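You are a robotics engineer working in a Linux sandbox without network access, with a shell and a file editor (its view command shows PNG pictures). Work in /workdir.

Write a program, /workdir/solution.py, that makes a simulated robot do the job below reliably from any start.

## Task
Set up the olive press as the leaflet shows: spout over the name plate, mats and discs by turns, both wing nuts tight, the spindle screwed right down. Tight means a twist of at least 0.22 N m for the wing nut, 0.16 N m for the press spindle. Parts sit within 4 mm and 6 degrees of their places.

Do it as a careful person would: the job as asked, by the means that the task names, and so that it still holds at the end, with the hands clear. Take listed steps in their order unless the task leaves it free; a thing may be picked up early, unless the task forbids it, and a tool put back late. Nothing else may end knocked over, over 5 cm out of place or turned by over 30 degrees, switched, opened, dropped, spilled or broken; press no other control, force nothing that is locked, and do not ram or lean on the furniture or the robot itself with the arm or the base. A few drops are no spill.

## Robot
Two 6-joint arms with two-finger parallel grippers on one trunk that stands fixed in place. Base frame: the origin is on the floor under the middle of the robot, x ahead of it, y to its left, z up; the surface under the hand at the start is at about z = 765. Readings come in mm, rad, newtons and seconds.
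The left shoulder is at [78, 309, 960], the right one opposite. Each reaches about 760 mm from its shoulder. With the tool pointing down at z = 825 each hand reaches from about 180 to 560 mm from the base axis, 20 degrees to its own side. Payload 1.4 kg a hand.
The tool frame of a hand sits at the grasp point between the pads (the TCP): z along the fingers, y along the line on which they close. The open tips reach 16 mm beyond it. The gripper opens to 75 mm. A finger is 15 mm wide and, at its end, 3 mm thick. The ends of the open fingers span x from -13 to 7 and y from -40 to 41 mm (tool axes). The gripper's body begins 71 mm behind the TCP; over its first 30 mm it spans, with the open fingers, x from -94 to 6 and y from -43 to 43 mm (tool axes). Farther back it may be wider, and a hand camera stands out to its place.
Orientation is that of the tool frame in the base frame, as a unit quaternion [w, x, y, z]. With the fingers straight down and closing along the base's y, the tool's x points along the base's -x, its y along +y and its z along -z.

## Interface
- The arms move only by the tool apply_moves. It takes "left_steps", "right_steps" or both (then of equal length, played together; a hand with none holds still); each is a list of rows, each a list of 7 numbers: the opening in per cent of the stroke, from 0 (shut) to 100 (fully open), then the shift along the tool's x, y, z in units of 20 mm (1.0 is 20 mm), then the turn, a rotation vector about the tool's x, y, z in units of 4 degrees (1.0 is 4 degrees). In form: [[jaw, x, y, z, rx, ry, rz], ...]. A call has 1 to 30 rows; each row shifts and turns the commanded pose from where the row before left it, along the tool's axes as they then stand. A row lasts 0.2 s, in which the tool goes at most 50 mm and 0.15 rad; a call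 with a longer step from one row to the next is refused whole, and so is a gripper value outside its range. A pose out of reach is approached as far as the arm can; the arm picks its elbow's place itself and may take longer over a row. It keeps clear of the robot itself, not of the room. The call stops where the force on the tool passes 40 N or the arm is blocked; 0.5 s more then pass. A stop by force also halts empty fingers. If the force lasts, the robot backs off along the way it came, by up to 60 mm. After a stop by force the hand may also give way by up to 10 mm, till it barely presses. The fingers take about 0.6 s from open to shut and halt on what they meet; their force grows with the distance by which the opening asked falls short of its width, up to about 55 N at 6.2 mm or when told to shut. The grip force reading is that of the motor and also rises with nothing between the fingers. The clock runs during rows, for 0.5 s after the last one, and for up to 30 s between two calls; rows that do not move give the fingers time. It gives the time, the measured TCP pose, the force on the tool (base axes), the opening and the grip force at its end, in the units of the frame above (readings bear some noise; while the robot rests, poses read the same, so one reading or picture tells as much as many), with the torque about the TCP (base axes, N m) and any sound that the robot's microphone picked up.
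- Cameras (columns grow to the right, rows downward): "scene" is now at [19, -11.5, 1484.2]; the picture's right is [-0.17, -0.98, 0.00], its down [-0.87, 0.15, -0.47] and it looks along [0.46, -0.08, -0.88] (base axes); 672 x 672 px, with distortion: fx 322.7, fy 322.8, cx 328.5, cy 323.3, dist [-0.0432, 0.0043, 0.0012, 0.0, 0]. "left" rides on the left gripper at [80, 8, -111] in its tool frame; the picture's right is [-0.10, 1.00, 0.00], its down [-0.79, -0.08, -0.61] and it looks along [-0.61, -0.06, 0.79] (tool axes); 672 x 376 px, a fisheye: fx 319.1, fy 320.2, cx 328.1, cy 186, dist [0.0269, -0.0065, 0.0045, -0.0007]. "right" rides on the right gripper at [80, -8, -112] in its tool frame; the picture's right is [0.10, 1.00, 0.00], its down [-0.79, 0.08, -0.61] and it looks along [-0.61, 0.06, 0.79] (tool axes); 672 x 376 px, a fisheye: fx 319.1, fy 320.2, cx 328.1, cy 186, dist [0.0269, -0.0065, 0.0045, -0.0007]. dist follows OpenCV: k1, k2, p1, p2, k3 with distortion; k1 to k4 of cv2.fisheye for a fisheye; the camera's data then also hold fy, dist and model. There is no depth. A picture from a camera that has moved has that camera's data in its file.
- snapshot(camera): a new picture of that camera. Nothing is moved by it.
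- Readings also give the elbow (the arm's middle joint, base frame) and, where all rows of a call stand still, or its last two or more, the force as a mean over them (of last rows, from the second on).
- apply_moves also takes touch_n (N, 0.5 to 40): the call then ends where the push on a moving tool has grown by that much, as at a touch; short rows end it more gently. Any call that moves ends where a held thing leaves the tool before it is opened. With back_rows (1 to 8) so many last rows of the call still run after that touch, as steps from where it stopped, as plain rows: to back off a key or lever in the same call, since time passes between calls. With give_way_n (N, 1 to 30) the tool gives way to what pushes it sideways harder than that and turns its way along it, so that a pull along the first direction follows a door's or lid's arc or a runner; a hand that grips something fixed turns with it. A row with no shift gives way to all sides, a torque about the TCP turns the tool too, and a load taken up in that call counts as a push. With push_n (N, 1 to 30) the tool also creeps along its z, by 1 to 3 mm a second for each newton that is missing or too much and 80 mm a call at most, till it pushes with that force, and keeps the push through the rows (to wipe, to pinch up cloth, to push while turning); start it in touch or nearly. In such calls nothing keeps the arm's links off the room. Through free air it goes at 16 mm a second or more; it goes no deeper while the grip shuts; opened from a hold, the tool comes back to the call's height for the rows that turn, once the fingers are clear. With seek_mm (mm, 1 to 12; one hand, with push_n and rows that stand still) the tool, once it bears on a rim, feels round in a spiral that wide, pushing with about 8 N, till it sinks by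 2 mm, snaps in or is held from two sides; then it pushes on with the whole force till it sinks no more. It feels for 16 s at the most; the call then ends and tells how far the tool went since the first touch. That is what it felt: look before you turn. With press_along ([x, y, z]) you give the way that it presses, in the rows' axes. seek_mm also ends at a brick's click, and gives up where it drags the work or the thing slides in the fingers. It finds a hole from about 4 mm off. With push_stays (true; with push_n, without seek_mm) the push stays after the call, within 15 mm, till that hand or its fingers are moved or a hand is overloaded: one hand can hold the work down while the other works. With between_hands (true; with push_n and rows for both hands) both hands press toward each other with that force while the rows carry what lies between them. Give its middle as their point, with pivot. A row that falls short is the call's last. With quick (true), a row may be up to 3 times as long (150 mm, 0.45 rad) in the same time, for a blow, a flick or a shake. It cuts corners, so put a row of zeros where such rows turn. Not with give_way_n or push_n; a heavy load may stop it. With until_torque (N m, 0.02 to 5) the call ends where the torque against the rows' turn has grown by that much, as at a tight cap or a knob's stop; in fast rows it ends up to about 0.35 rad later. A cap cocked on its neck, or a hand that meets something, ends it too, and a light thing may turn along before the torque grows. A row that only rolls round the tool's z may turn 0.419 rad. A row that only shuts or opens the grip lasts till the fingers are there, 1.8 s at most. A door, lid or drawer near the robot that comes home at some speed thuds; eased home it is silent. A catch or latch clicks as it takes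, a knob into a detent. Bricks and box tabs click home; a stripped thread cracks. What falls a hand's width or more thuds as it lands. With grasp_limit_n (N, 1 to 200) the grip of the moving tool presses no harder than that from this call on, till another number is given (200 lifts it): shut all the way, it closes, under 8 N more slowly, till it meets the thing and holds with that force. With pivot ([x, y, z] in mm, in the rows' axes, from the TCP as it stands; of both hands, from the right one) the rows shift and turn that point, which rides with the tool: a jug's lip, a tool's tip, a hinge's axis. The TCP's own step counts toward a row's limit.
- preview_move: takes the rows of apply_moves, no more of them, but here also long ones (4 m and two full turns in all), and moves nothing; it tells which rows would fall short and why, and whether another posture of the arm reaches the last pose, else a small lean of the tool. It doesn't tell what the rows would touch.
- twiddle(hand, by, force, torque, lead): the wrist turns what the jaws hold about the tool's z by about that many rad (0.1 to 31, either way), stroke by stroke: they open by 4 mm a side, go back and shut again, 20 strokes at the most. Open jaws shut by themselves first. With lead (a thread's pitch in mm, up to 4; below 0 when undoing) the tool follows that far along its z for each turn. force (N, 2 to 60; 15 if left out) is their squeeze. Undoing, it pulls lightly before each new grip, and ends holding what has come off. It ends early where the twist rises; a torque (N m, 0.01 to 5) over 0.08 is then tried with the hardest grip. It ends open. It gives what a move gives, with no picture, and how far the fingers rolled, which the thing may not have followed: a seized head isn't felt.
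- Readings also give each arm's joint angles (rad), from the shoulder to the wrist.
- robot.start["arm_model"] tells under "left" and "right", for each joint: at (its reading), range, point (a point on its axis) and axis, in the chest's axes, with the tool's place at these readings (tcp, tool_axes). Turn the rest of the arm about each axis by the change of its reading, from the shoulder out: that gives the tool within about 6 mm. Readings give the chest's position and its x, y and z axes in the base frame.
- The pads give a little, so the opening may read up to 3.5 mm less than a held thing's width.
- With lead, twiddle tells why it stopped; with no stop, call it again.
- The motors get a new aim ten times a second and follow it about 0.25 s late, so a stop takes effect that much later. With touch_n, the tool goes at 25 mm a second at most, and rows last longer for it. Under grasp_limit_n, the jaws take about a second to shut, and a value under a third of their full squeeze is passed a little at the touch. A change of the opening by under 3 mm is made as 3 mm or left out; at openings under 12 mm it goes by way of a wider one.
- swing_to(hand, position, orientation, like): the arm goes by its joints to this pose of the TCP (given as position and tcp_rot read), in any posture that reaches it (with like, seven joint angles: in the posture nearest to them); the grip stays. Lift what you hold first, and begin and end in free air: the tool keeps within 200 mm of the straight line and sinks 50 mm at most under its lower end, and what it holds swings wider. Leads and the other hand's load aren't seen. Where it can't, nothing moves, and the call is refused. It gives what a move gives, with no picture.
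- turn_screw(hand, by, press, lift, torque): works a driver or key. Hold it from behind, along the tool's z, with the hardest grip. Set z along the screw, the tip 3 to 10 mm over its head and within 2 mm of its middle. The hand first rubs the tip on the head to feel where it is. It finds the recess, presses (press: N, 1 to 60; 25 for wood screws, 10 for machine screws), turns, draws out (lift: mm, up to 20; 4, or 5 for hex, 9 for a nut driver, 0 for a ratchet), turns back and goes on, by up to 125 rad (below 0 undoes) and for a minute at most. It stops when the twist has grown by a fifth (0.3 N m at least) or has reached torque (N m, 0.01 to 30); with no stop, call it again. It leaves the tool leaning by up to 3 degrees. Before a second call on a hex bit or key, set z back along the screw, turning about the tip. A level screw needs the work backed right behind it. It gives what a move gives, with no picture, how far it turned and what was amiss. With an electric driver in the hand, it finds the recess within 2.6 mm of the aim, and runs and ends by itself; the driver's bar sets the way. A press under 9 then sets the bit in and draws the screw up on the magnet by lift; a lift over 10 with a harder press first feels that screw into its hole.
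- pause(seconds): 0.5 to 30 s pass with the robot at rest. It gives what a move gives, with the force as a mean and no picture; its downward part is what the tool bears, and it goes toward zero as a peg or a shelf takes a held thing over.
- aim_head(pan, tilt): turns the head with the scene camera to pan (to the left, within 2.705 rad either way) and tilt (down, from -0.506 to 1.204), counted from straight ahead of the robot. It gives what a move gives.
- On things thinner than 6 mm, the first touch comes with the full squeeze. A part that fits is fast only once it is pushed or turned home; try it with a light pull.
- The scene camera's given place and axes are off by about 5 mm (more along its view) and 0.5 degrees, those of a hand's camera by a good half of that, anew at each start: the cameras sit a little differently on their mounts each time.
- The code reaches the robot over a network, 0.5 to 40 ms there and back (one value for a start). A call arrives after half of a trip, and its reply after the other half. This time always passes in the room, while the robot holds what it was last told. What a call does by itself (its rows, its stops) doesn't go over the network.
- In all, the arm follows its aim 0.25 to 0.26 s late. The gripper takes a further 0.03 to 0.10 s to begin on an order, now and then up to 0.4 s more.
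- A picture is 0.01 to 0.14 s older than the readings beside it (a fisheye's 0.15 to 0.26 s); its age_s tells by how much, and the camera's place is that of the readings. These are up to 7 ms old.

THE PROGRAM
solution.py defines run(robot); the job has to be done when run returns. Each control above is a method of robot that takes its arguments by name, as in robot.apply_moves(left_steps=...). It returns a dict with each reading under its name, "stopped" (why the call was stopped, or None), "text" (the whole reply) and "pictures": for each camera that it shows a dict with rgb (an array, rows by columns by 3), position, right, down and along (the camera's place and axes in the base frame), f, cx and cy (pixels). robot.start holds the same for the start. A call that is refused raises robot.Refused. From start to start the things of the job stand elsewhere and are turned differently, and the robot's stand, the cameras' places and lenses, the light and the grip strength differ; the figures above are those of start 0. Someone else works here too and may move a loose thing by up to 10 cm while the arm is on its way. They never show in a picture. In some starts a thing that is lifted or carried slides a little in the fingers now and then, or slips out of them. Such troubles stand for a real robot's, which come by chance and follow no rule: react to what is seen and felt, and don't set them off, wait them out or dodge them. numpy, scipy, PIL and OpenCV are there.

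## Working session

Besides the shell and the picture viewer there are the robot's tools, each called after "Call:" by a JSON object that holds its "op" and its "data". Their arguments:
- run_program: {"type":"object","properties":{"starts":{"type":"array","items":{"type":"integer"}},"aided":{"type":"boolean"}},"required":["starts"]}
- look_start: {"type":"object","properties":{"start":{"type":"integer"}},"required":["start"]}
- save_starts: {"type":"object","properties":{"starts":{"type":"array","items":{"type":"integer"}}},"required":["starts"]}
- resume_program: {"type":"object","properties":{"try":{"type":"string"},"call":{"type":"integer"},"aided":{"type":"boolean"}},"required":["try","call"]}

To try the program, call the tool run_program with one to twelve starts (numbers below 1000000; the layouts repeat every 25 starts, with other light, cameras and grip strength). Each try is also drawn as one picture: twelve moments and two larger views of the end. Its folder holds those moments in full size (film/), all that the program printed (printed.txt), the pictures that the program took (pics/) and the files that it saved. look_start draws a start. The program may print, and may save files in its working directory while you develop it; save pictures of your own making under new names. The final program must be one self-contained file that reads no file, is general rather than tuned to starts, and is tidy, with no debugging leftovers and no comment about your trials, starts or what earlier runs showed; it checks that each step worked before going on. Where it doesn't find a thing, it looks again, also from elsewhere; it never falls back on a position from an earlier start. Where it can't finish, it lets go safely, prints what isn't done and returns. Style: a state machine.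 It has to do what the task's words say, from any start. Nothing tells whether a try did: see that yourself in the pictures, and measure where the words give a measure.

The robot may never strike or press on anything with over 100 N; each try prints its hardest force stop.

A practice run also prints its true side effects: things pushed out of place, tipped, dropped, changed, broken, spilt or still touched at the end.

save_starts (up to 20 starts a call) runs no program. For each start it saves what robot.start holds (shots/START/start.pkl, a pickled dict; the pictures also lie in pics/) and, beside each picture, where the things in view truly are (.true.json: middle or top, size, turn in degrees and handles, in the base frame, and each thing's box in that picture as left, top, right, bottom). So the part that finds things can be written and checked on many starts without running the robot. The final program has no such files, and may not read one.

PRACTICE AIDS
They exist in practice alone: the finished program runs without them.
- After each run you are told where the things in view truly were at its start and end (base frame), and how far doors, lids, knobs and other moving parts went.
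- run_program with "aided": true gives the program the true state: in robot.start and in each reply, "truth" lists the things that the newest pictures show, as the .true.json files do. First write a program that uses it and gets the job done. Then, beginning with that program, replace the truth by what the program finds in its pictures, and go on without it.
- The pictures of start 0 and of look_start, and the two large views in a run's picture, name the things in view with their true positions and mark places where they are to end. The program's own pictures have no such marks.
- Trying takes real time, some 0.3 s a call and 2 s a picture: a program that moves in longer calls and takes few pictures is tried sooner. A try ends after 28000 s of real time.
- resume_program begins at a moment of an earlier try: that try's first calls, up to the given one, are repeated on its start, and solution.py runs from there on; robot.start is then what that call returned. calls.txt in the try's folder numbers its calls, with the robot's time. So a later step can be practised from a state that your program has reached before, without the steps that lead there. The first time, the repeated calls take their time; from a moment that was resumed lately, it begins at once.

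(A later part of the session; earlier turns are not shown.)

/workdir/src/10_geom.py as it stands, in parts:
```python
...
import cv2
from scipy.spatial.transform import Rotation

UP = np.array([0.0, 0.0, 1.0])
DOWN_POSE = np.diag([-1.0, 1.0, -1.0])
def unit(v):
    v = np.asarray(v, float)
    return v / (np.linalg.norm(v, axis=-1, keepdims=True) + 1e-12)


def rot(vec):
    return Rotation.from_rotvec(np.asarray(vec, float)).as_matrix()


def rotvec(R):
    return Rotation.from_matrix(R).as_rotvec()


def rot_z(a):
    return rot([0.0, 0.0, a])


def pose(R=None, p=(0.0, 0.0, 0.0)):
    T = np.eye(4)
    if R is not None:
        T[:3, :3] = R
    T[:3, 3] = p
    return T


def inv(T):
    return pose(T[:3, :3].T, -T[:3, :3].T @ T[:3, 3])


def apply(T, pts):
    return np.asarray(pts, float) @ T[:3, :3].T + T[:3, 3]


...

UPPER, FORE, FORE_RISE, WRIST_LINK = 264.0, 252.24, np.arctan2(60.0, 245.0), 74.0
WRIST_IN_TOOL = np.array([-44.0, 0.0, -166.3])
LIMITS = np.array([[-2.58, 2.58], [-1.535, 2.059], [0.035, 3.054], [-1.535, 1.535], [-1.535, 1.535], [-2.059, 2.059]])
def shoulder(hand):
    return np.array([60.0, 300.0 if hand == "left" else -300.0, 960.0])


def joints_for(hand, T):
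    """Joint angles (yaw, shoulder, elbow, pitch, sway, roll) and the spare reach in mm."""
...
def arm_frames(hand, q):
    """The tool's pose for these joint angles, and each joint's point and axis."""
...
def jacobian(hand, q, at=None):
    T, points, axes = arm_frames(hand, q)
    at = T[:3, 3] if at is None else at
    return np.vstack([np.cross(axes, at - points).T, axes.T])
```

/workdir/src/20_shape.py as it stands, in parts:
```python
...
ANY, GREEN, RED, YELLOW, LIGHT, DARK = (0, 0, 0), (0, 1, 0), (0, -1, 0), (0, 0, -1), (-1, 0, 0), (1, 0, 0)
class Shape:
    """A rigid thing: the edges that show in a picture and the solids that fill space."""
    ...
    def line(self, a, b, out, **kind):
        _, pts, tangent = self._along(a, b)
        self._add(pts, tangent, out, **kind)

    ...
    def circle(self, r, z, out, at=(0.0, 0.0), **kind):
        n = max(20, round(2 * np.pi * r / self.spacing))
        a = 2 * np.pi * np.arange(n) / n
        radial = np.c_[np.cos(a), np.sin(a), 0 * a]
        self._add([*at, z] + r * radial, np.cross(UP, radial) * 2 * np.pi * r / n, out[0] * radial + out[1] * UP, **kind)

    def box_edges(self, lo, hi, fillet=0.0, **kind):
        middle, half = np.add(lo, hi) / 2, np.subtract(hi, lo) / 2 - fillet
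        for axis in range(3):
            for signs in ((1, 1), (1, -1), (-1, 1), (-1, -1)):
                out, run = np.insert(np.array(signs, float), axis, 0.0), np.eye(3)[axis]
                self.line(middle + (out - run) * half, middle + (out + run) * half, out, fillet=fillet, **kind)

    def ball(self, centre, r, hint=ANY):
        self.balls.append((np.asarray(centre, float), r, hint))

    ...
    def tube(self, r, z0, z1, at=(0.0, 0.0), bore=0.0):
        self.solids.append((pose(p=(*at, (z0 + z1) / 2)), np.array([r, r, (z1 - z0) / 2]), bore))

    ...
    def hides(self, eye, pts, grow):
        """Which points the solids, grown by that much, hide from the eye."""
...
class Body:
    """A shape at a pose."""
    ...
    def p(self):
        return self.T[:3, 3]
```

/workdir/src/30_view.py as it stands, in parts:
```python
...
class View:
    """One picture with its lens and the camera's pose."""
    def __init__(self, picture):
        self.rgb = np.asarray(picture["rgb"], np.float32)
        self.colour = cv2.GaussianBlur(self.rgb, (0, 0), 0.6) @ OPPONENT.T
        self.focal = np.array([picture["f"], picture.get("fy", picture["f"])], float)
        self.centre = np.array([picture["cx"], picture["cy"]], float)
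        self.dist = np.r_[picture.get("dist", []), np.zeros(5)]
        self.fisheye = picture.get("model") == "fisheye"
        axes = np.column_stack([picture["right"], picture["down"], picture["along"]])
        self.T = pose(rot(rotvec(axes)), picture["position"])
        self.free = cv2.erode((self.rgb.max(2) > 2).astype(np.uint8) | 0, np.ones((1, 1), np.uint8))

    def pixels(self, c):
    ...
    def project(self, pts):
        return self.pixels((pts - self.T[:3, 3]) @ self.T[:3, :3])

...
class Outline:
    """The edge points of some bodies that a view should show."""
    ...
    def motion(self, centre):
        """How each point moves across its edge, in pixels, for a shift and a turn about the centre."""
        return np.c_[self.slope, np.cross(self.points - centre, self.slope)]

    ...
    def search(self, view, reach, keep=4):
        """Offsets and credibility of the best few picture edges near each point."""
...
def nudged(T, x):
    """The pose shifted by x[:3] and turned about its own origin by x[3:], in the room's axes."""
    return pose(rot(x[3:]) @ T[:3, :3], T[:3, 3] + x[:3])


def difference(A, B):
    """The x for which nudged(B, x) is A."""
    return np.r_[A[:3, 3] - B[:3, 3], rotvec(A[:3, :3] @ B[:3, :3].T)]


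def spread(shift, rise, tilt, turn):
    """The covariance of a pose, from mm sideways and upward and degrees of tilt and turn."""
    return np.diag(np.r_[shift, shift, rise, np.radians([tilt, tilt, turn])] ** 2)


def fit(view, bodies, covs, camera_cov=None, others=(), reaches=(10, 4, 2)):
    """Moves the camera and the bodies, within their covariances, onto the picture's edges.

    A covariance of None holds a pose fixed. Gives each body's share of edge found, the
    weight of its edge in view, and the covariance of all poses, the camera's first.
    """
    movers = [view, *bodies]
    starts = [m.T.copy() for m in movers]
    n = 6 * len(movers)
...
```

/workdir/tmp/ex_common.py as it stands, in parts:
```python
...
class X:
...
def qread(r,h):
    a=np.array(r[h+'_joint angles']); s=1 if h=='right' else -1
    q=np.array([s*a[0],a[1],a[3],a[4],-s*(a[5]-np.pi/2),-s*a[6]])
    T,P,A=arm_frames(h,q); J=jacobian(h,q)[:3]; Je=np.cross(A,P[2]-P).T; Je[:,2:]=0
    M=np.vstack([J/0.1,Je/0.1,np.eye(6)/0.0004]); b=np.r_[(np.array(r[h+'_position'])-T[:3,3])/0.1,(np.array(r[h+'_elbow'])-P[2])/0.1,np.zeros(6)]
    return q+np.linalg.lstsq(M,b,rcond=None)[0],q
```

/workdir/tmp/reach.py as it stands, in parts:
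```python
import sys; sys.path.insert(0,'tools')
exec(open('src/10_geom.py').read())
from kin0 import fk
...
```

```bash
cd /workdir && cat > src/25_parts.py <<'E'


# ------------------------------------------------------------------ the press and its parts
# Sizes are in mm. Each origin lies in the middle of the part's foot, with z up as it is fitted.

TABLE = 765.0
FELT, PEDESTAL = 8.0, 20.0
BASE_TOP, POST_Y, POST_SHOULDER, POST_TOP = 34.0, 75.0, 132.0, 162.0
PAN_PLATFORM, PIN_LENGTH = 14.0, 72.0
HEIGHT = dict(pan=20.5, pin=PIN_LENGTH, mat=12.0, disc=5.0, block=26.0, beam=20.0, nut=22.0, spindle=61.0)
HANDLE_Z = 52.5
PAINTED = dict(span=0.0, rim=0.0)


def tray_shape():
    s = Shape(6.0)
    for out, reach, length in (((1, 0, 0), 120, 144), ((-1, 0, 0), 120, 144), ((0, 1, 0), 150, 114), ((0, -1, 0), 150, 114)):
        out = np.array(out, float)
        run = np.cross(UP, out) * length
        for r, z, normal, weight in ((reach - 0.4, 11.6, UP + out, 1.0), (reach - 5.2, 11.6, UP - out, 1.0),
                                     (reach - 0.4, 1.4, out - UP, 0.4), (reach - 5.3, 8.3, -out - UP, 0.4)):
            s.line(out * r + run + UP * z, out * r - run + UP * z, normal, hint=GREEN, crease=0.0, fillet=0.5, rim=weight)
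        ends = [out * (reach - 5.5) - run * 1.03, out * (reach - 0.2) + run * 1.03 + 11.8 * UP]
        s.box(np.min(ends, 0), np.max(ends, 0))
    s.box((-119, -149, 0), (119, 149, FELT))
    return s


def base_shape():
    s = Shape(4.0)
    s.box_edges((-60, -105.1, 2.8), (60, 105.1, 32.7), fillet=6.4, hint=GREEN, crease=0.0)
    s.box((-58, -103, 5), (58, 103, 30.5))
    s.box((-53, -98, 5), (53, 98, 32.6))
    s.box((-60.2, -50, 8), (0, 50, 27))
    s.circle(39.3, 38, (-1, 1))
    s.circle(45, 38, (1, 1), rim=0.3, crease=0.3)
    s.tube(44.5, 30, 37.8, bore=39.6)
    plate = [(-60.2, -43.1, 9), (-60.2, 43.1, 9), (-60.2, 43.1, 26), (-60.2, -43.1, 26)]
    for i, out in enumerate(((0, 0, -1), (0, 1, 0), (0, 0, 1), (0, -1, 0))):
        s.line(plate[i], plate[(i + 1) % 4], out, hint=LIGHT, **PAINTED)
    s.spacing = 2.5
    for y in (-POST_Y, POST_Y):
        s.rod((0, y, 50), (0, y, 130), 7.05)
        s.rod((0, y, 134), (0, y, 160), 4.5, rim=0.6)
        s.circle(7.0, 131.5, (1, 1), (0, y))
        s.circle(3.85, POST_TOP, (1, 1), (0, y))
        s.tube(10, 30, 41, (0, y))
        s.tube(7, 30, 131.5, (0, y))
        s.tube(4.1, 131, POST_TOP, (0, y))
    return s


def pan_shape():
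    s = Shape()
    s.circle(47.15, 20.4, (1, 1))
    s.circle(43.55, 20.4, (-1, 1))
    s.circle(30.1, 13.75, (1, 1))
    s.circle(7.0, 13.75, (-1, 1))
    s.rod((0, 0, 6), (0, 0, 20), 47.1)
    s.rod((-49, 0, 11.5), (-72, 0, 9.0), 3.1, rim=2.0)
    s.tube(47, 4, 20.3, bore=43.7)
    s.tube(30, 0, 13.6, bore=7.2)
    s.tube(44, 0, 5)
    s.box((-76, -2, 8.5), (-47, 2, 12))
    return s


def pin_shape():
    s = Shape(2.0)
    s.rod((0, 0, 3), (0, 0, PIN_LENGTH - 3), 5.95)
    s.circle(4.3, PIN_LENGTH, (1, 1))
    s.circle(4.3, 0, (1, -1))
    s.tube(5.9, 3, PIN_LENGTH - 3)
    s.tube(4.2, 0, PIN_LENGTH)
    return s


def disc_shape():
    s = Shape()
    s.circle(28.55, 3.35, (1, 1), fillet=1.55, crease=0.5)
    s.circle(28.55, 1.55, (1, -1), fillet=1.55, crease=0.5)
    s.circle(6.45, 4.9, (-1, 1))
    s.tube(29.5, 0.3, 4.6, bore=6.7)
    return s


def mat_shape():
    s = Shape()
    s.circle(28.6, 10.8, (1, 1), fillet=1.15, crease=0.0)
    s.circle(28.6, 1.3, (1, -1), fillet=1.15, crease=0.0)
    s.circle(6.3, 12, (-1, 0), hint=LIGHT, **PAINTED)
    s.circle(20.9, 11.9, (-1, 0), hint=RED, **PAINTED)
    s.circle(24.5, 11.9, (1, 0), hint=RED, **PAINTED)
    s.tube(29.2, 0.5, 11.5, bore=6.6)
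    return s


def block_shape():
    s = Shape()
    s.circle(27.7, 0.3, (1, -1))
    s.circle(27.8, 21.6, (0.92, 0.38), span=22.5)
    s.circle(24.8, 25.8, (0.38, 0.92), span=22.5, crease=0.3)
    s.rod((0, 0, 1), (0, 0, 21), 27.8)
    s.circle(13.5, 26.1, (1, 0), hint=YELLOW, **PAINTED)
    s.tube(27.6, 0.5, 21.4, bore=6.6)
    s.tube(24.4, 20, 25.6)
    return s


def beam_shape():
    s = Shape(4.0)
    s.box_edges((-16, -97, 0), (16, 97, 20), fillet=0.45)
    s.box((-15.7, -96.7, 0.3), (15.7, 96.7, 19.7))
    for y, r in ((-POST_Y, 5.0), (POST_Y, 5.0), (0.0, 7.9)):
        s.circle(r, 20, (-1, 0), (0, y), hint=LIGHT, **PAINTED)
    s.circle(13.4, 20, (1, 0), hint=YELLOW, **PAINTED)
    return s


def nut_shape():
    s = Shape(2.0)
    s.circle(10.4, 0, (1, -1), hint=YELLOW)
    s.circle(9.3, 13, (1, 1))
    s.circle(4.4, 13, (-1, 0), hint=LIGHT, **PAINTED)
    s.rod((0, 0, 0), (0, 0, 13), 10.45, 9.35, hint=YELLOW)
    s.tube(9.1, 0, 12.8, bore=4.7)
    s.tube(10.0, 0.2, 4, bore=4.7)
    wing = [(9.5, 2.5), *[(14.85 + 4.4 * np.cos(a), 16.8 + 4.4 * np.sin(a)) for a in np.radians(np.arange(-40, 141, 30))], (8, 13.5)]
    for side in (1, -1):
        for (x0, z0), (x1, z1) in zip(wing, wing[1:]):
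            out = unit([side * (z1 - z0), 0, x0 - x1])
            for y in (1, -1):
                s.line((side * x0, 1.2 * y, z0), (side * x1, 1.2 * y, z1), out + [0, y, 0], fillet=1.0, crease=0.0, hint=YELLOW)
        s.solids.append((pose(rot([np.pi / 2, 0, 0]), (side * 14.85, 0, 16.8)), np.array([5.0, 5.0, 1.9]), 0.0))
        s.box((side * 11.5 - 2.5, -1.9, 8), (side * 11.5 + 2.5, 1.9, 15))
    return s


def spindle_shape():
    s = Shape(2.0)
    for side in (1, -1):
        s.rod((side * 13, 0, HANDLE_Z), (side * 33, 0, HANDLE_Z), 5.05)
        s.ball((side * 38.9, 0, HANDLE_Z), 6.35, RED)
    s.rod((0, 0, 44), (0, 0, 58), 12.3)
    s.circle(9.5, 58, (1, 1), fillet=2.9)
    s.circle(12.3, 43, (1, -1))
    s.rod((0, 0, 5), (0, 0, 40), 7.7, rim=0.5)
    s.circle(5.0, 0, (1, -1))
    s.tube(11.5, 43.3, 60)
    s.tube(7.0, 4, 44)
    s.tube(4.8, 0.2, 5)
    s.solids.append((pose(rot([0, np.pi / 2, 0]), (0, 0, HANDLE_Z)), np.array([4.9, 4.9, 43.0]), 0.0))
    return s


def socket_shape(r, height, bore):
    s = Shape()
    s.circle(r, height, (1, 1))
    s.circle(r, 0, (1, -1), hint=YELLOW)
    s.circle(bore, height, (-1, 0), hint=LIGHT, **PAINTED)
    s.rod((0, 0, 1), (0, 0, height - 1), r)
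    s.tube(r - 0.1, 0, height - 0.1, bore=bore + 0.1)
    return s


SHAPES = dict(tray=tray_shape(), base=base_shape(), pan=pan_shape(), pin=pin_shape(), disc=disc_shape(),
              mat=mat_shape(), block=block_shape(), beam=beam_shape(), nut=nut_shape(), spindle=spindle_shape(),
              holder=socket_shape(16.4, 21.8, 9.0), cup=socket_shape(14.8, 17.6, 7.15))
E
cat > tmp/ekf_test.py <<'E'
exec(open('tools/dev.py').read()); exec(open('tmp/ex_common.py').read())
D,V,BB=pickle.load(open('tmp/ba.pkl','rb')); mounts=pickle.load(open('tmp/mounts.pkl','rb'))
data={}
for s,d,T,q in V:
    if 'qc' in d and q[0]>.5 and q[1]>400:
        h=d['cam']; data.setdefault((s,h),[]).append((qread(d['last'],h)[0],d['qc'],T@inv(mounts[s,h])))
OUT={}
for (s,h),L in data.items():
    E=[];J=[]
    for qr,qc,T in L:
        C,P,A=arm_frames(h,qr); E.append(difference(T,C)); Jq=jacobian(h,qr)
        R=C[:3,:3]; Jm=np.zeros((6,6)); Jm[:3,:3]=R; Jm[3:,3:]=R
        Jb=np.eye(6); Jb[:3,3:]=np.cross(np.eye(3),C[:3,3]-shoulder(h)).T
        tau=np.zeros(6)
        for p,m,n in [((P[1]+P[2])/2,1.2,2),((P[2]+P[3])/2,1.0,3),(P[4],.5,4),(apply(C,[-35,0,-100]),.9,6)]: tau[:n]+=np.sum(np.cross(p-P,[0,0,-9.81e-3*m])*A,1)[:n]
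        J.append(np.c_[Jq,Jq*tau,Jq*np.tanh((qc-qr)/.002),Jm,Jb,Jq*(qr-[0,.5,1.2,1,0,0])])
    E=np.array(E);J=np.array(J); w=np.array([1,1,1,200,200,200.]); U=np.array([1,1,1,57.3,57.3,57.3])
    for name,c in (('off+b',np.r_[0:6,24:29]),('+sag',np.r_[0:6,24:29,7:11]),('+bl',np.r_[0:6,24:29,12:18]),('+tool',np.r_[0:6,24:29,18:21]),('+scale',np.r_[0:6,24:29,30:36]),('all',np.r_[0:6,24:29,7:11,12:13,18:21,30:36])):
        A=(J[:,:,c]*w[:,None]).reshape(-1,len(c)); x=np.linalg.solve(A.T@A+1e-3*np.eye(len(c)),A.T@(E*w).ravel()); r=E-J[:,:,c]@x
        OUT.setdefault(name,[]).append((np.sqrt((r**2).mean(0))*U,x*np.where(np.isin(c,np.r_[18:21,24:27]),1,57.3)))
np.set_printoptions(linewidth=220)
for k,v in OUT.items():
    print(k.ljust(16),np.mean([a for a,b in v],0))
    if k in('all',): X=np.array([b for a,b in v]); print(X); print(X.mean(0)); print(X.std(0))
E
python tmp/ekf_test.py
```

```text
off+b            [0.81 0.85 0.58 0.18 0.19 0.15]
+sag             [0.59 0.75 0.44 0.13 0.14 0.15]
+bl              [0.77 0.73 0.56 0.16 0.18 0.12]
+tool            [0.59 0.74 0.53 0.18 0.19 0.15]
+scale           [0.6  0.75 0.46 0.15 0.14 0.14]
all              [0.51 0.55 0.41 0.11 0.13 0.11]
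[[  0.19   0.05   0.52  -0.59  -0.59   0.57  -0.56   0.32   0.04   0.14  -0.86   0.06  -0.01   0.41   0.31  -0.1    0.31   0.65  -0.17  -0.01  -0.25   0.02   0.07  -0.52  -0.05]
 [ -0.39  -0.01  -0.29  -2.5    1.59  -1.46 -10.62  -1.95  -1.03  -0.31  -1.15   0.09   0.08   0.39   2.17  -0.11  -0.46   0.07  -0.08  -0.09  -0.24   0.07   0.11   0.56  -0.07]
 [  0.45  -0.58   0.61  -4.7    0.03  -2.82 -19.44  -4.33   0.19   0.03  -0.23   0.05  -0.08   0.22   0.83  -0.12   0.03   0.28  -0.99  -0.22  -0.27  -0.23  -0.28  -0.1   -0.04]
 [ -0.27   1.46  -1.29  -2.36   0.16   1.73 -13.95   2.98  -3.01  -0.23  -1.16  -0.05   0.1    0.11   1.54  -0.1   -0.15   0.26  -0.3   -0.08   0.57  -0.05  -0.27   0.24  -0.09]
 [ -0.22  -0.01  -0.12  -1.28   0.86  -0.04  -6.25  -0.4   -3.73  -0.04  -1.2    0.1   -0.01   0.22   2.83  -0.09  -0.01   0.65  -1.15  -0.17  -0.45  -0.02  -0.13   0.93  -0.14]
 [  0.14   0.87  -0.97   1.13  -0.68   0.93   2.62   2.52  -3.38  -0.13  -1.05  -0.02   0.15   0.26   2.59  -0.09  -0.01   0.37   1.41  -0.14   0.31  -0.08  -0.43   0.53  -0.12]
 [  0.19  -0.58   0.81   0.61   0.2   -1.46   1.92  -2.95  -0.63   0.12  -1.17   0.21  -0.21   0.71   1.73  -0.1   -0.01   0.92   0.1   -0.34  -1.3   -0.01   0.05  -0.15   0.04]
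 [  0.15   0.39   0.58  -1.56  -0.34   1.43  -6.46   1.05  -3.19  -0.05  -1.47   0.05  -0.09   0.68   3.37  -0.12  -0.25   0.57  -0.96  -0.06  -0.05  -0.03   0.12   1.09  -0.03]]
[ 0.03  0.2  -0.02 -1.41  0.15 -0.14 -6.59 -0.34 -1.84 -0.06 -1.04  0.06 -0.01  0.38  1.92 -0.1  -0.07  0.47 -0.26 -0.14 -0.21 -0.04 -0.1   0.32 -0.06]
[0.27 0.65 0.74 1.74 0.71 1.51 7.33 2.42 1.54 0.15 0.34 0.07 0.11 0.21 0.96 0.01 0.21 0.26 0.77 0.1  0.52 0.08 0.2  0.52 0.05]
```

```bash
cd /workdir && python - <<'E'
s=open('src/30_view.py').read()
s=s.replace("""        self.free = cv2.erode((self.rgb.max(2) > 2).astype(np.uint8) | 0, np.ones((1, 1), np.uint8))
""","""        rows, columns = np.indices(self.rgb.shape[:2])
        self.free = (np.hypot(columns - self.centre[0], rows - self.centre[1]) < 1.09 * self.focal[0]).astype(np.uint8)
        self.free[:2] = self.free[-2:] = self.free[:, :2] = self.free[:, -2:] = 0

    def cover(self, corners):
        \"\"\"Leaves out the part of the picture that a convex thing hides.\"\"\"
        outline = cv2.convexHull(self.project(corners).round().astype(np.int32))
        cv2.fillConvexPoly(self.free, outline, 0)
        cv2.polylines(self.free, [outline], True, 0, 6)
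""")
i=s.index('def fit(')
s=s[:i]+'''def fit(view, bodies, cov, others=(), reaches=(10, 4, 2)):
    """Moves the camera and the bodies, within their joint covariance, onto the picture's edges.

    Gives each body's share of edge found, the weight of its edge in view, and the new covariance.
    """
    movers = [view, *bodies]
    starts = [m.T.copy() for m in movers]
    prior = np.linalg.inv(cov)
    for reach in reaches:
        o = Outline(view, bodies, others)
        offsets, credit = o.search(view, reach)
        J = np.zeros((len(o.uv), len(cov)))
        J[:, :6] = -o.motion(view.T[:3, 3])
        for i, body in enumerate(bodies):
            J[o.owner == i, 6 * i + 6:6 * i + 12] = o.motion(body.p)[o.owner == i]
        gone = np.concatenate([difference(m.T, T) for m, T in zip(movers, starts)])
        x = np.zeros(len(cov))
        for width in np.geomspace(max(reach / 2.0, 0.9), max(reach / 6.0, 0.7), 8):
            miss = offsets - (J @ x)[:, None]
            match = credit * np.exp(-0.5 * (miss / width) ** 2)
            match *= (o.weight / (match.sum(1) + 0.25) / (1.5 * width) ** 2)[:, None]
            H = (J.T * match.sum(1)) @ J + prior
            x = np.linalg.solve(H, J.T @ np.sum(match * offsets, 1) - prior @ gone)
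        for i, m in enumerate(movers):
            m.T = nudged(m.T, x[6 * i:6 * i + 6])
    found = np.max(credit * np.exp(-0.5 * (offsets - (J @ x)[:, None]) ** 2), 1, initial=0.0)
    amount = np.bincount(o.owner, o.weight, len(bodies))
    return np.bincount(o.owner, o.weight * found, len(bodies)) / (amount + 1.0), amount, np.linalg.inv(H)


def fit_one(view, body, cov, others=(), reaches=(10, 4, 2)):
    """Fits one body with the camera held still."""
    share, amount, cov = fit(view, [body], block_diag(spread(1e-4, 1e-4, 1e-5, 1e-5), cov), others, reaches)
    return share[0], amount[0], cov[6:, 6:]
'''
open('src/30_view.py','w').write(s)
s=open('src/10_geom.py').read()
s=s.replace("from scipy.spatial.transform import Rotation","from scipy.linalg import block_diag\nfrom scipy.spatial import ConvexHull\nfrom scipy.spatial.transform import Rotation")
s=s.replace("""def rot(vec):
    return Rotation.from_rotvec(np.asarray(vec, float)).as_matrix()
""","""def rot(vec):
    return cv2.Rodrigues(np.array(vec, float))[0]
""")
s=s.replace("UPPER, FORE, FORE_RISE,","# ------------------------------------------------------------------ kinematics\n\nUPPER, FORE, FORE_RISE,",1)
open('src/10_geom.py','w').write(s)
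E
cat > src/35_hand.py <<'E'


# ------------------------------------------------------------------ the gripper

STROKE = 75.0
FINGER = (((7, -6), (0, 3), 14.0), ((7, -34), (0, 8.5), -16.0), ((7.5, -65), (2, 23.5), -54.0), ((7, -70), (3, 24), -72.0))


def finger_corners(opening):
    """The corners of the convex pieces of both fingers, in the tool's frame."""
    pieces = []
    for side in (1, -1):
        cuts = [[(x, side * (opening / 2 + y), z) for x in xs for y in ys] for xs, ys, z in FINGER]
        pieces += [np.array(a + b) for a, b in zip(cuts, cuts[1:])]
    return pieces


def block_corners(xs, ys, zs):
    return np.array([(x, y, z) for x in xs for y in ys for z in zs], float)


def finger_edges():
    s = Shape()
    g = STROKE / 2
    for side in (1, -1):
        s.spacing = 3.0
        s.line((6.76, side * (g + 2.8), 10), (6.27, side * (g + 8.13), -16), (0, side, 0), hint=DARK, **PAINTED)
        s.line((6.27, side * (g + 8.84), -16), (7.49, side * (g + 23.17), -54), (0, side, 0), hint=DARK, **PAINTED)
        s.line((-9.71, side * g, 10), (-46.78, side * (g + 2.08), -32), (-1, 0, 1), hint=DARK, **PAINTED)
        s.spacing = 0.6
        s.line((5.76, side * (g - 0.3), 13.32), (6.76, side * (g + 1), 13.32), UP, hint=DARK, crease=6.0, **PAINTED)
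    return s


def camera_mount(picture, tool):
    """The hand camera's true pose on the tool, from a picture of the open fingers."""
    view = View(picture)
    view.T = inv(tool) @ view.T
    cov = block_diag(spread(2.5, 2.5, 0.25, 0.25), spread(1e-4, 1e-4, 1e-5, 1e-5))
    fit(view, [Body("fingers", finger_edges(), np.eye(4))], cov, reaches=(20, 12, 12, 6, 4, 3, 2, 2))
    return view.T
E
cat > src/40_arm.py <<'E'


# ------------------------------------------------------------------ the arms

STIFFNESS = np.array([80e3, 80e3, 80e3, 10e3, 10e3, 10e3])
FRICTION = np.radians([0.2, 0.42, 0.4, 0.36, 0.32, 0.28])
# An arm's errors: joint offsets, sag per N m, the pose of its foot, and a rest that depends on the posture.
ERROR_MEAN = np.r_[np.zeros(6), np.radians([0, 0.04, 0.05, 0.3, 1.0, 0]), 0, 0, -1, 0, np.radians(-0.6), 0, np.zeros(6)]
ERROR_SPREAD = np.r_[np.radians([0.3, 0.5, 0.6, 3.0, 1.5, 2.0, 1e-3, 0.05, 0.12, 0.25, 1.0, 1e-3]),
                     13, 6, 2, np.radians([0.25, 0.4, 0.01]), 0.7, 0.7, 0.6, np.radians([0.15, 0.15, 0.15])]
REST = slice(18, 24)


class Interrupted(Exception):
    """A move ended early."""


class Arm:
    """One arm: its readings, its errors and the rows that move it."""

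    def __init__(self, robot, hand):
        self.robot, self.hand = robot, hand
        self.errors = ERROR_MEAN.copy()
        self.held, self.grip, self.weight = None, np.eye(4), 0.0
        self.q, self.travel = np.zeros(6), 0.0
        self.read(robot.start)
        self.command, self.jaw = self.reading.copy(), STROKE
        self.goal, self.lead, self.play = self.q.copy(), np.zeros(6), 0.0
        self.mount = camera_mount(robot.start["pictures"][hand], self.reading)

    def read(self, reply):
        w, x, y, z = reply[self.hand + "_tcp_rot"]
        self.reading = pose(Rotation.from_quat([x, y, z, w]).as_matrix(), reply[self.hand + "_position"])
        self.opening = reply[self.hand + "_opening"]
        self.force, self.torque = np.array(reply[self.hand + "_wrist_force"]), np.array(reply[self.hand + "_ft_torque"])
        a, side = reply[self.hand + "_joint angles"], 1 if self.hand == "right" else -1
        q = np.array([side * a[0], a[1], a[3], a[4], side * (np.pi / 2 - a[5]), -side * a[6]])
        self.travel += np.linalg.norm(q - self.q)
        self.q = q

    def shift(self, x):
        self.errors = self.errors + x

    def true_pose(self, q, errors=None):
        """Where the tool truly is when the joints read q."""
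        e = self.errors if errors is None else errors
        T, points, axes = arm_frames(self.hand, q)
        load = np.zeros(6)
        for centre, newtons, n in (((points[1] + points[2]) / 2, 11.8, 2), ((points[2] + points[3]) / 2, 9.8, 3),
                                   (points[4], 4.9, 4), (apply(T, [-35, 0, -100]), 8.8, 6)):
            lever = (centre - points[:n]) / 1000
            load[:n] += newtons * (lever[:, 0] * axes[:n, 1] - lever[:, 1] * axes[:n, 0])
        T = arm_frames(self.hand, q + e[:6] + e[6:12] * load - [self.play, 0, 0, 0, 0, 0])[0]
        foot = pose(p=shoulder(self.hand))
        return nudged(foot, e[12:18]) @ inv(foot) @ T @ nudged(np.eye(4), e[REST])

    @property
    def T(self):
        return self.true_pose(self.q)

    def joints(self, T):
        """The readings at which the tool truly is at T, and the spare reach there."""
        aim = T @ inv(self.true_pose(self.q)) @ arm_frames(self.hand, self.q)[0]
        for _ in range(4):
            q, spare = joints_for(self.hand, aim)
            aim = T @ inv(self.true_pose(q)) @ arm_frames(self.hand, q)[0]
        return joints_for(self.hand, aim)

    def send(self, postures, jaws=None, **options):
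        """Commands these joint angles, one row each."""
        rows, ends = [], []
        for i, q in enumerate(postures):
            T = arm_frames(self.hand, np.clip(q, LIMITS[:, 0] + 0.01, LIMITS[:, 1] - 0.01))[0]
            self.jaw = self.jaw if jaws is None else float(np.clip(jaws[i], 0, STROKE))
            before = ends[-1] if ends else self.command
            step = difference(T, before)
            n = int(max(np.linalg.norm(step[:3]) / 48, np.linalg.norm(step[3:]) / 0.145)) + 1
            for k in range(n):
                ends.append(nudged(before, step * (k + 1) / n))
                D = inv(nudged(before, step * k / n)) @ ends[-1]
                rows.append([100 * self.jaw / STROKE, *(D[:3, 3] / 20).tolist(), *(np.degrees(rotvec(D[:3, :3])) / 4).tolist()])
        for i in range(0, len(rows), 30):
            reply = self.robot.apply_moves(**{self.hand + "_steps": rows[i:i + 30]}, **options)
            self.read(reply)
            self.command = self.reading.copy() if reply["stopped"] else ends[i:i + 30][-1]
            self.play = np.radians(0.1) * np.tanh((joints_for(self.hand, self.command)[0][0] - self.q[0]) / 0.002)
            if reply["stopped"]:
                self.goal, self.lead = self.q.copy(), np.zeros(6)
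                raise Interrupted(reply["stopped"])

    def strain(self, q, force=(0, 0, 0), torque=(0, 0, 0), at=None):
        """How far the command must lead the joints to carry the load and to press with this force and torque."""
        T = arm_frames(self.hand, q)[0]
        pressing = jacobian(self.hand, q, apply(T, self.grip[:3, 3] if at is None else at)).T @ np.r_[force, np.multiply(torque, 1000)]
        carrying = jacobian(self.hand, q, apply(T, self.grip[:3, 3]))[2] * self.weight
        return (pressing + carrying) / STIFFNESS

    def follow(self, postures, rest=0, **options):
        """Takes the joints through these angles, leading each by its friction."""
        commands = []
        for q in postures:
            self.lead = np.clip(self.lead + 6 * (q - self.goal), -FRICTION, FRICTION)
            self.goal = np.array(q)
            commands.append(q + self.lead + self.strain(q))
        self.send(commands + commands[-1:] * rest, **options)

    def sweep(self, q, step=0.1, rest=0):
        n = int(np.abs(q - self.goal).max() / step * 1.3) + 2
        ease = np.linspace(0, 1, n + 1)[1:]
        ease -= 0.1 * np.sin(2 * np.pi * ease)
        self.follow(self.goal + ease[:, None] * (q - self.goal), rest)

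    def view(self):
        view = View(self.robot.snapshot(camera=self.hand)["pictures"][self.hand])
        T = self.T
        view.T = T @ self.mount
        side = 1 if self.hand == "right" else -1
        rack = block_corners((6, -20), (-side * (self.opening / 2 + 20), side * (36 - self.opening / 2)), (-64, -80))
        for corners in (*finger_corners(self.opening), rack, block_corners((5, -90), (-40, 0, 40), (-73, -120))):
            view.cover(apply(T, corners))
        return view

    def camera_slope(self):
        """How the camera's pose changes with each of the arm's errors."""
        T = self.T @ self.mount
        steps = np.diag(ERROR_SPREAD * 0.01)
        return np.array([difference(self.true_pose(self.q, self.errors + d) @ self.mount, T) / d.sum() for d in steps]).T
E
cat > src/50_world.py <<'E'


# ------------------------------------------------------------------ what is known of the room

class World:
    """One Kalman filter over the arms' errors and the poses of the things on the table."""

    def __init__(self, arms):
        self.members, self.cov = [], np.zeros((0, 0))
        for arm in arms:
            cov = np.diag(ERROR_SPREAD ** 2)
            steps = np.diag(ERROR_SPREAD * 0.01)
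            H = np.array([(arm.true_pose(arm.q, arm.errors + d) - arm.T)[:3, 3] / d.sum() for d in steps]).T
            self.add(arm, cov - cov @ H.T @ np.linalg.solve(H @ cov @ H.T + 25 * np.eye(3), H @ cov))

    @property
    def bodies(self):
        return [m for m, _ in self.members if isinstance(m, Body)]

    def named(self, *names):
        return [b for b in self.bodies if b.name in names]

    def rows(self, member):
        first = 0
        for m, size in self.members:
            if m is member:
                return np.arange(first, first + size)
            first += size
        return np.zeros(0, int)

    def add(self, member, cov):
        self.remove(member)
        self.members.append((member, len(cov)))
        self.cov = block_diag(self.cov, cov)

    def remove(self, member):
        rows = self.rows(member)
        self.cov = np.delete(np.delete(self.cov, rows, 0), rows, 1)
        self.members = [entry for entry in self.members if entry[0] is not member]

    def loosen(self, member, cov):
        rows = self.rows(member)
        self.cov[np.ix_(rows, rows)] += cov

    def forget_rest(self, arm):
        """Lets the posture's share of the arm's errors fade as the arm travels."""
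        kept, arm.travel = np.exp(-0.02 - arm.travel / 1.0), 0.0
        rows = self.rows(arm)[REST]
        arm.errors[REST] *= kept
        self.cov[rows] *= kept
        self.cov[:, rows] *= kept
        self.cov[rows, rows] += (1 - kept ** 2) * ERROR_SPREAD[REST] ** 2

    def absorb(self, arm, view, bodies, least=0.33):
        """Corrects the arm's errors and the poses by those of the bodies that the picture confirms."""
        slope = arm.camera_slope()
        view.T = arm.T @ arm.mount
        others = self.bodies + ([arm.held] if arm.held else [])
        amount = np.bincount(*(lambda o: (o.owner, o.weight))(Outline(view, bodies, [b for b in others if b not in bodies])), len(bodies))
        bodies = [b for b, a in zip(bodies, amount) if a > 6]
        while bodies:
            H = np.zeros((6 + 6 * len(bodies), len(self.cov)))
            H[:6, self.rows(arm)] = slope
            for i, body in enumerate(bodies):
                H[6 * i + 6:6 * i + 12, self.rows(body)] = np.eye(6)
            before = H @ self.cov @ H.T + block_diag(spread(0.25, 0.25, 0.08, 0.08), *[spread(0.2, 0.2, 0.12, 0.12)] * len(bodies))
            blur = max(np.sqrt(np.trace(before[3:6, 3:6])) * view.focal[0], 1.5 * np.sqrt(np.diag(before)[6:].max()))
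            copies = [Body(b.name, b.shape, b.T) for b in bodies]
            start = view.T = arm.T @ arm.mount
            reaches = [r for r in (40, 24, 14, 8) if r < 4 * blur] + [5, 3, 2]
            share, amount, after = fit(view, copies, before, [b for b in others if b not in bodies], reaches)
            view.seen.update({b: (s, a) for b, s, a in zip(bodies, share, amount)})
            if share.min() > least:
                moved = np.concatenate([difference(view.T, start), *[difference(c.T, b.T) for c, b in zip(copies, bodies)]])
                gain = np.linalg.solve(before, H @ self.cov).T
                self.cov -= gain @ (before - after) @ gain.T
                self.cov = (self.cov + self.cov.T) / 2
                for member, _ in self.members:
                    member.shift(gain[self.rows(member)] @ moved)
                return
            bodies = [b for b, s in zip(bodies, share) if s > least]
        view.T = arm.T @ arm.mount

    def look(self, arm):
        self.forget_rest(arm)
        view = arm.view()
        if arm.held:
            arm.held.T = arm.T @ arm.grip
        pitch = self.rows(arm)[3]
        if self.cov[pitch, pitch] > np.radians(1.0) ** 2:
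            self.absorb(arm, view, self.named("tray", "base"))
        self.absorb(arm, view, self.bodies)
        return view
E
python - <<'E'
s=open('/workdir/src/20_shape.py').read()
s=s.replace("""        return self.T[:3, 3]
""","""        return self.T[:3, 3]

    def shift(self, x):
        self.T = nudged(self.T, x)
""")
open('/workdir/src/20_shape.py','w').write(s)
s=open('/workdir/src/30_view.py').read()
s=s.replace("        rows, columns = np.indices","        self.seen = {}\n        rows, columns = np.indices")
open('/workdir/src/30_view.py','w').write(s)
E
cat > tmp/xc.py <<'E'

import pickle, time, contextlib, traceback
np.set_printoptions(precision=2,suppress=True,linewidth=190)
U6=np.array([1,1,1,57.3,57.3,57.3])
NAMES={'press part tray':'tray','olive press base':'base','oil pan':'pan','centre pin':'pin','steel disc':'disc','filled olive mat':'mat','pressing block':'block','cross beam':'beam','wing nut':'nut','press spindle':'spindle'}
def tool(p,tilt=0,az=0,roll=0):
    return pose(rot_z(np.radians(az))@rot([0,-np.radians(tilt),0])@rot_z(np.radians(roll))@DOWN_POSE,p)
def truth_pose(t):
    k=NAMES[t['name']]; yaw=np.radians(t['yaw']+(90 if k in('base','pan','beam') else 0)); T=pose(rot_z(yaw),[*t['centre'][:2],t['foot_top_z'][0]])
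    return T@pose(p=(15,0,0)) if k=='pan' else T
class Rec:
    def __init__(s,r): s.r=r; s.start=r.start; s.Refused=r.Refused; s.log=[]; s.last=r.start; s.n=0; s.truth=r.start.get('truth')
    def apply_moves(s,**k):
        s.last=s.r.apply_moves(**k); s.n+=1
        if s.last['stopped']: print('STOP',s.n,s.last['stopped'])
        for l in s.last['text'].split('\n'):
            if 'sound' in l or 'heard' in l: print('SOUND',s.n,l)
        return s.last
    def snapshot(s,camera):
        r=s.r.snapshot(camera=camera); s.n+=1; s.truth=r.get('truth'); s.log.append(dict(pic=dict(r['pictures'][camera]),cam=camera,n=s.n,truth=s.truth,last={k:v for k,v in s.last.items() if k!='pictures'})); return r
    def __getattr__(s,k): return getattr(s.r,k)
def things_of(tr): return tr['things'] if isinstance(tr,dict) and 'things' in tr else tr
def init_truth(R,W):
    R.snapshot('scene')
    for t in things_of(R.truth):
        k=NAMES.get(t['name'])
        if k and t['tilt']<8:
            T=truth_pose(t); W.add(Body(k,SHAPES[k],T),spread(.4,.05,.02,.4) if k in('tray','base') else spread(1,.5,.3+t['tilt'],1))
            if k in('pin','spindle') and T[2,3]<780: n='cup' if k=='pin' else 'holder'; W.add(Body(n,SHAPES[n],T),spread(1,.3,.1,1))
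def look(R,W,a,tag=''):
    T0=a.T; v=W.look(a); R.log[-1].update(tag=tag,T=v.T,tool=a.T,free=np.packbits(v.free),bodies=[(b.name,b.T) for b in W.bodies])
    print('look',len(R.log)-1,tag,difference(a.T,T0)*U6,' '.join('%s:%.2f/%d'%(b.name,*s) for b,s in v.seen.items())); return v
def run(robot):
    R=Rec(robot)
    with open('log.txt','w',buffering=1) as f, contextlib.redirect_stdout(f):
        try: main(R)
        except Exception: traceback.print_exc(file=f)
    pickle.dump(R.log,open('log.pkl','wb'))
E
cat > tmp/x10.py <<'E'
def main(R):
    A={h:Arm(R,h) for h in('right','left')}; W=World(A.values()); r,l=A['right'],A['left']
    go=lambda a,T:a.sweep(a.joints(T)[0],rest=1)
    go(r,tool([250,-480,990])); go(l,tool([270,450,990])); init_truth(R,W)
    for p in([400,-300,960],[450,-200,980]): go(r,tool(p,15,10)); look(R,W,r)
    rng=np.random.default_rng(1)
    # settle tests
    for k in range(14):
        T=tool([rng.uniform(380,470),rng.uniform(-330,-60),rng.uniform(880,900) if k%2 else 985],rng.uniform(15,35),rng.uniform(-10,40)); 
        if k%2: T[1,3]=rng.uniform(-400,-260); T[0,3]+=50
        top=T.copy(); top[2,3]=1000
        T0=r.T; T0[2,3]=1000; go(r,T0); go(r,top)
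        up=T.copy(); up[2,3]+=10; go(r,up); q=r.joints(up)[0]; out=[(r.T[:3,3]-up[:3,3]).round(1)]
        for it in range(5):
            e=q-r.q; before=r.q.copy()
            r.lead=np.where(np.abs(e)<np.radians(.04),r.lead*.5,np.where((np.sign(e)==np.sign(r.lead))&(np.abs(r.lead)>.7*FRICTION),r.lead+.8*e,np.sign(e)*FRICTION*.75))
            r.send([q+r.lead]); out.append((r.T[:3,3]-up[:3,3]).round(1))
        print('settle',*out)
        out=[]
        for dz in(7,4,0):
            X=T.copy(); X[2,3]+=dz; q=r.joints(X)[0]; r.follow([(q+r.goal)/2,q]); out.append((r.T[:3,3]-X[:3,3]).round(1))
        print('   descend',*out,np.degrees(q-r.q),np.degrees(r.lead))
    T0=r.T; T0[2,3]=1000; go(r,T0); go(r,tool([330,-250,1000]))
    for p in([400,250,960],[420,180,980]): go(l,tool(p,15,-20)); look(R,W,l)
    go(l,tool([330,250,1040],0,-30))
    go(l,tool([330,150,1080],50,-80))
    for tilt,az,roll in((0,0,0),(0,0,90),(0,0,-75),(60,80,0),(30,30,45)):
        go(r,tool([340,-110,1020],tilt,az,roll)); look(R,W,l,'hand'); R.log[-1]['other']=r.T; R.log[-1]['q']=r.q
E
cat src/*.py tmp/xc.py tmp/x10.py > solution.py; python - <<'E'
exec(open('/workdir/solution.py').read())
M=pickle.load(open('/workdir/tmp/mounts.pkl','rb'))
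class R: pass
E=[]
for s in range(25):
    R.start=pickle.load(open(f'/workdir/shots/{s}/start.pkl','rb'))
    A=[Arm(R,h) for h in('left','right')]; E+=[difference(a.mount,M[s,a.hand])*U6 for a in A]
print(np.std(E,0),np.abs(E).max(0))
t=time.time(); W=World(A); print(time.time()-t)
for T in (tool([330,150,1080],50,-80),tool([330,250,1040],0,-30)): print(A[0].joints(T))
for a in((0,0,0),(0,0,90),(0,0,-75),(60,80,0),(30,30,45)): print(A[1].joints(tool([340,-110,1020],*a)))
t=time.time(); A[1].joints(T); print(time.time()-t)
E
```

```text
[0.12 0.18 0.16 0.05 0.07 0.05] [0.29 0.58 0.37 0.18 0.19 0.16]
0.01206207275390625
(array([-0.2 , -0.12,  1.67,  1.18, -0.8 , -1.02]), np.float64(125.92602968708712))
(array([-0.23,  0.2 ,  1.36,  1.58, -0.  , -0.3 ]), np.float64(78.71548192757842))
(array([ 0.53,  0.44,  1.13,  1.58,  0.01, -0.53]), np.float64(49.839047469448815))
(array([0.69, 0.39, 1.2 , 1.56, 0.01, 0.88]), np.float64(57.89974930433959))
(array([ 0.47,  0.23,  1.41,  1.5 ,  0.01, -1.77]), np.float64(85.93080420275635))
(array([ 0.26, -0.17,  2.06,  0.62,  0.91,  0.82]), np.float64(198.84181161525697))
(array([ 0.71, -0.08,  1.8 ,  0.9 , -0.09,  0.62]), np.float64(149.141088925038))
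0.0010547637939453125
```

```bash
cd /workdir && sed -i 's/tool(\[330,250,1040\],0,-30)/tool([330,250,1040],10,-30)/; s/((0,0,0),(0,0,90),(0,0,-75)/((8,0,0),(8,0,90),(8,0,-75)/' tmp/x10.py && cat src/*.py tmp/xc.py tmp/x10.py > solution.py
```

```text
(no output)
```

Call:
{"op": "run_program", "data": {"starts": [1], "aided": true}}

```text
start 1: the program ran to its end; ended at 229 s after 181 calls; force stops 0; side effects: none; picture: runs/010_start1/film.png
truly, at the start (base frame, mm): olive press base middle [511.0, -60.0, 846.0], turned -90.0 degrees; oil pan middle [333.0, 232.0, 783.0], turned -20.0 degrees; centre pin middle [330.0, 126.0, 809.0], turned -90.0 degrees; steel disc middle [520.0, 129.0, 787.0], turned -90.0 degrees; filled olive mat middle [420.0, 130.0, 791.0], turned -90.0 degrees; steel disc middle [431.0, 230.0, 787.0], turned -90.0 degrees; filled olive mat middle [526.0, 229.0, 791.0], turned -90.0 degrees; filled olive mat middle [426.0, -238.0, 791.0], turned -91.0 degrees; cross beam middle [330.0, -306.0, 791.0], turned -91.0 degrees; pressing block middle [640.0, -352.0, 778.0], turned -125.0 degrees; wing nut middle [465.0, -325.0, 784.0], turned -70.0 degrees; wing nut middle [383.0, -398.0, 784.0], turned -127.0 degrees; press spindle middle [531.0, -250.0, 803.0], turned -81.0 degrees; press part tray middle [426.0, 195.0, 778.0], turned -90.0 degrees; press part tray middle [430.0, -308.0, 780.0], turned -91.0 degrees
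truly, at the end (base frame, mm): olive press base middle [511.0, -60.0, 846.0], turned -90.0 degrees; oil pan middle [333.0, 232.0, 783.0], turned -20.0 degrees; centre pin middle [330.0, 126.0, 809.0], turned -90.0 degrees; steel disc middle [520.0, 129.0, 787.0], turned -90.0 degrees; filled olive mat middle [420.0, 130.0, 791.0], turned -90.0 degrees; steel disc middle [431.0, 230.0, 787.0], turned -90.0 degrees; filled olive mat middle [526.0, 229.0, 791.0], turned -90.0 degrees; filled olive mat middle [426.0, -238.0, 791.0], turned -91.0 degrees; cross beam middle [330.0, -306.0, 791.0], turned -91.0 degrees; pressing block middle [640.0, -352.0, 778.0], turned -125.0 degrees; wing nut middle [465.0, -325.0, 784.0], turned -70.0 degrees; wing nut middle [383.0, -398.0, 784.0], turned -127.0 degrees; press spindle middle [531.0, -250.0, 803.0], turned -81.0 degrees; press part tray middle [430.0, -308.0, 780.0], turned -91.0 degrees; press part tray middle [426.0, 195.0, 778.0], turned -90.0 degrees; olive press leaflet middle [734.0, -78.0, 898.0], turned -88.0 degrees
```

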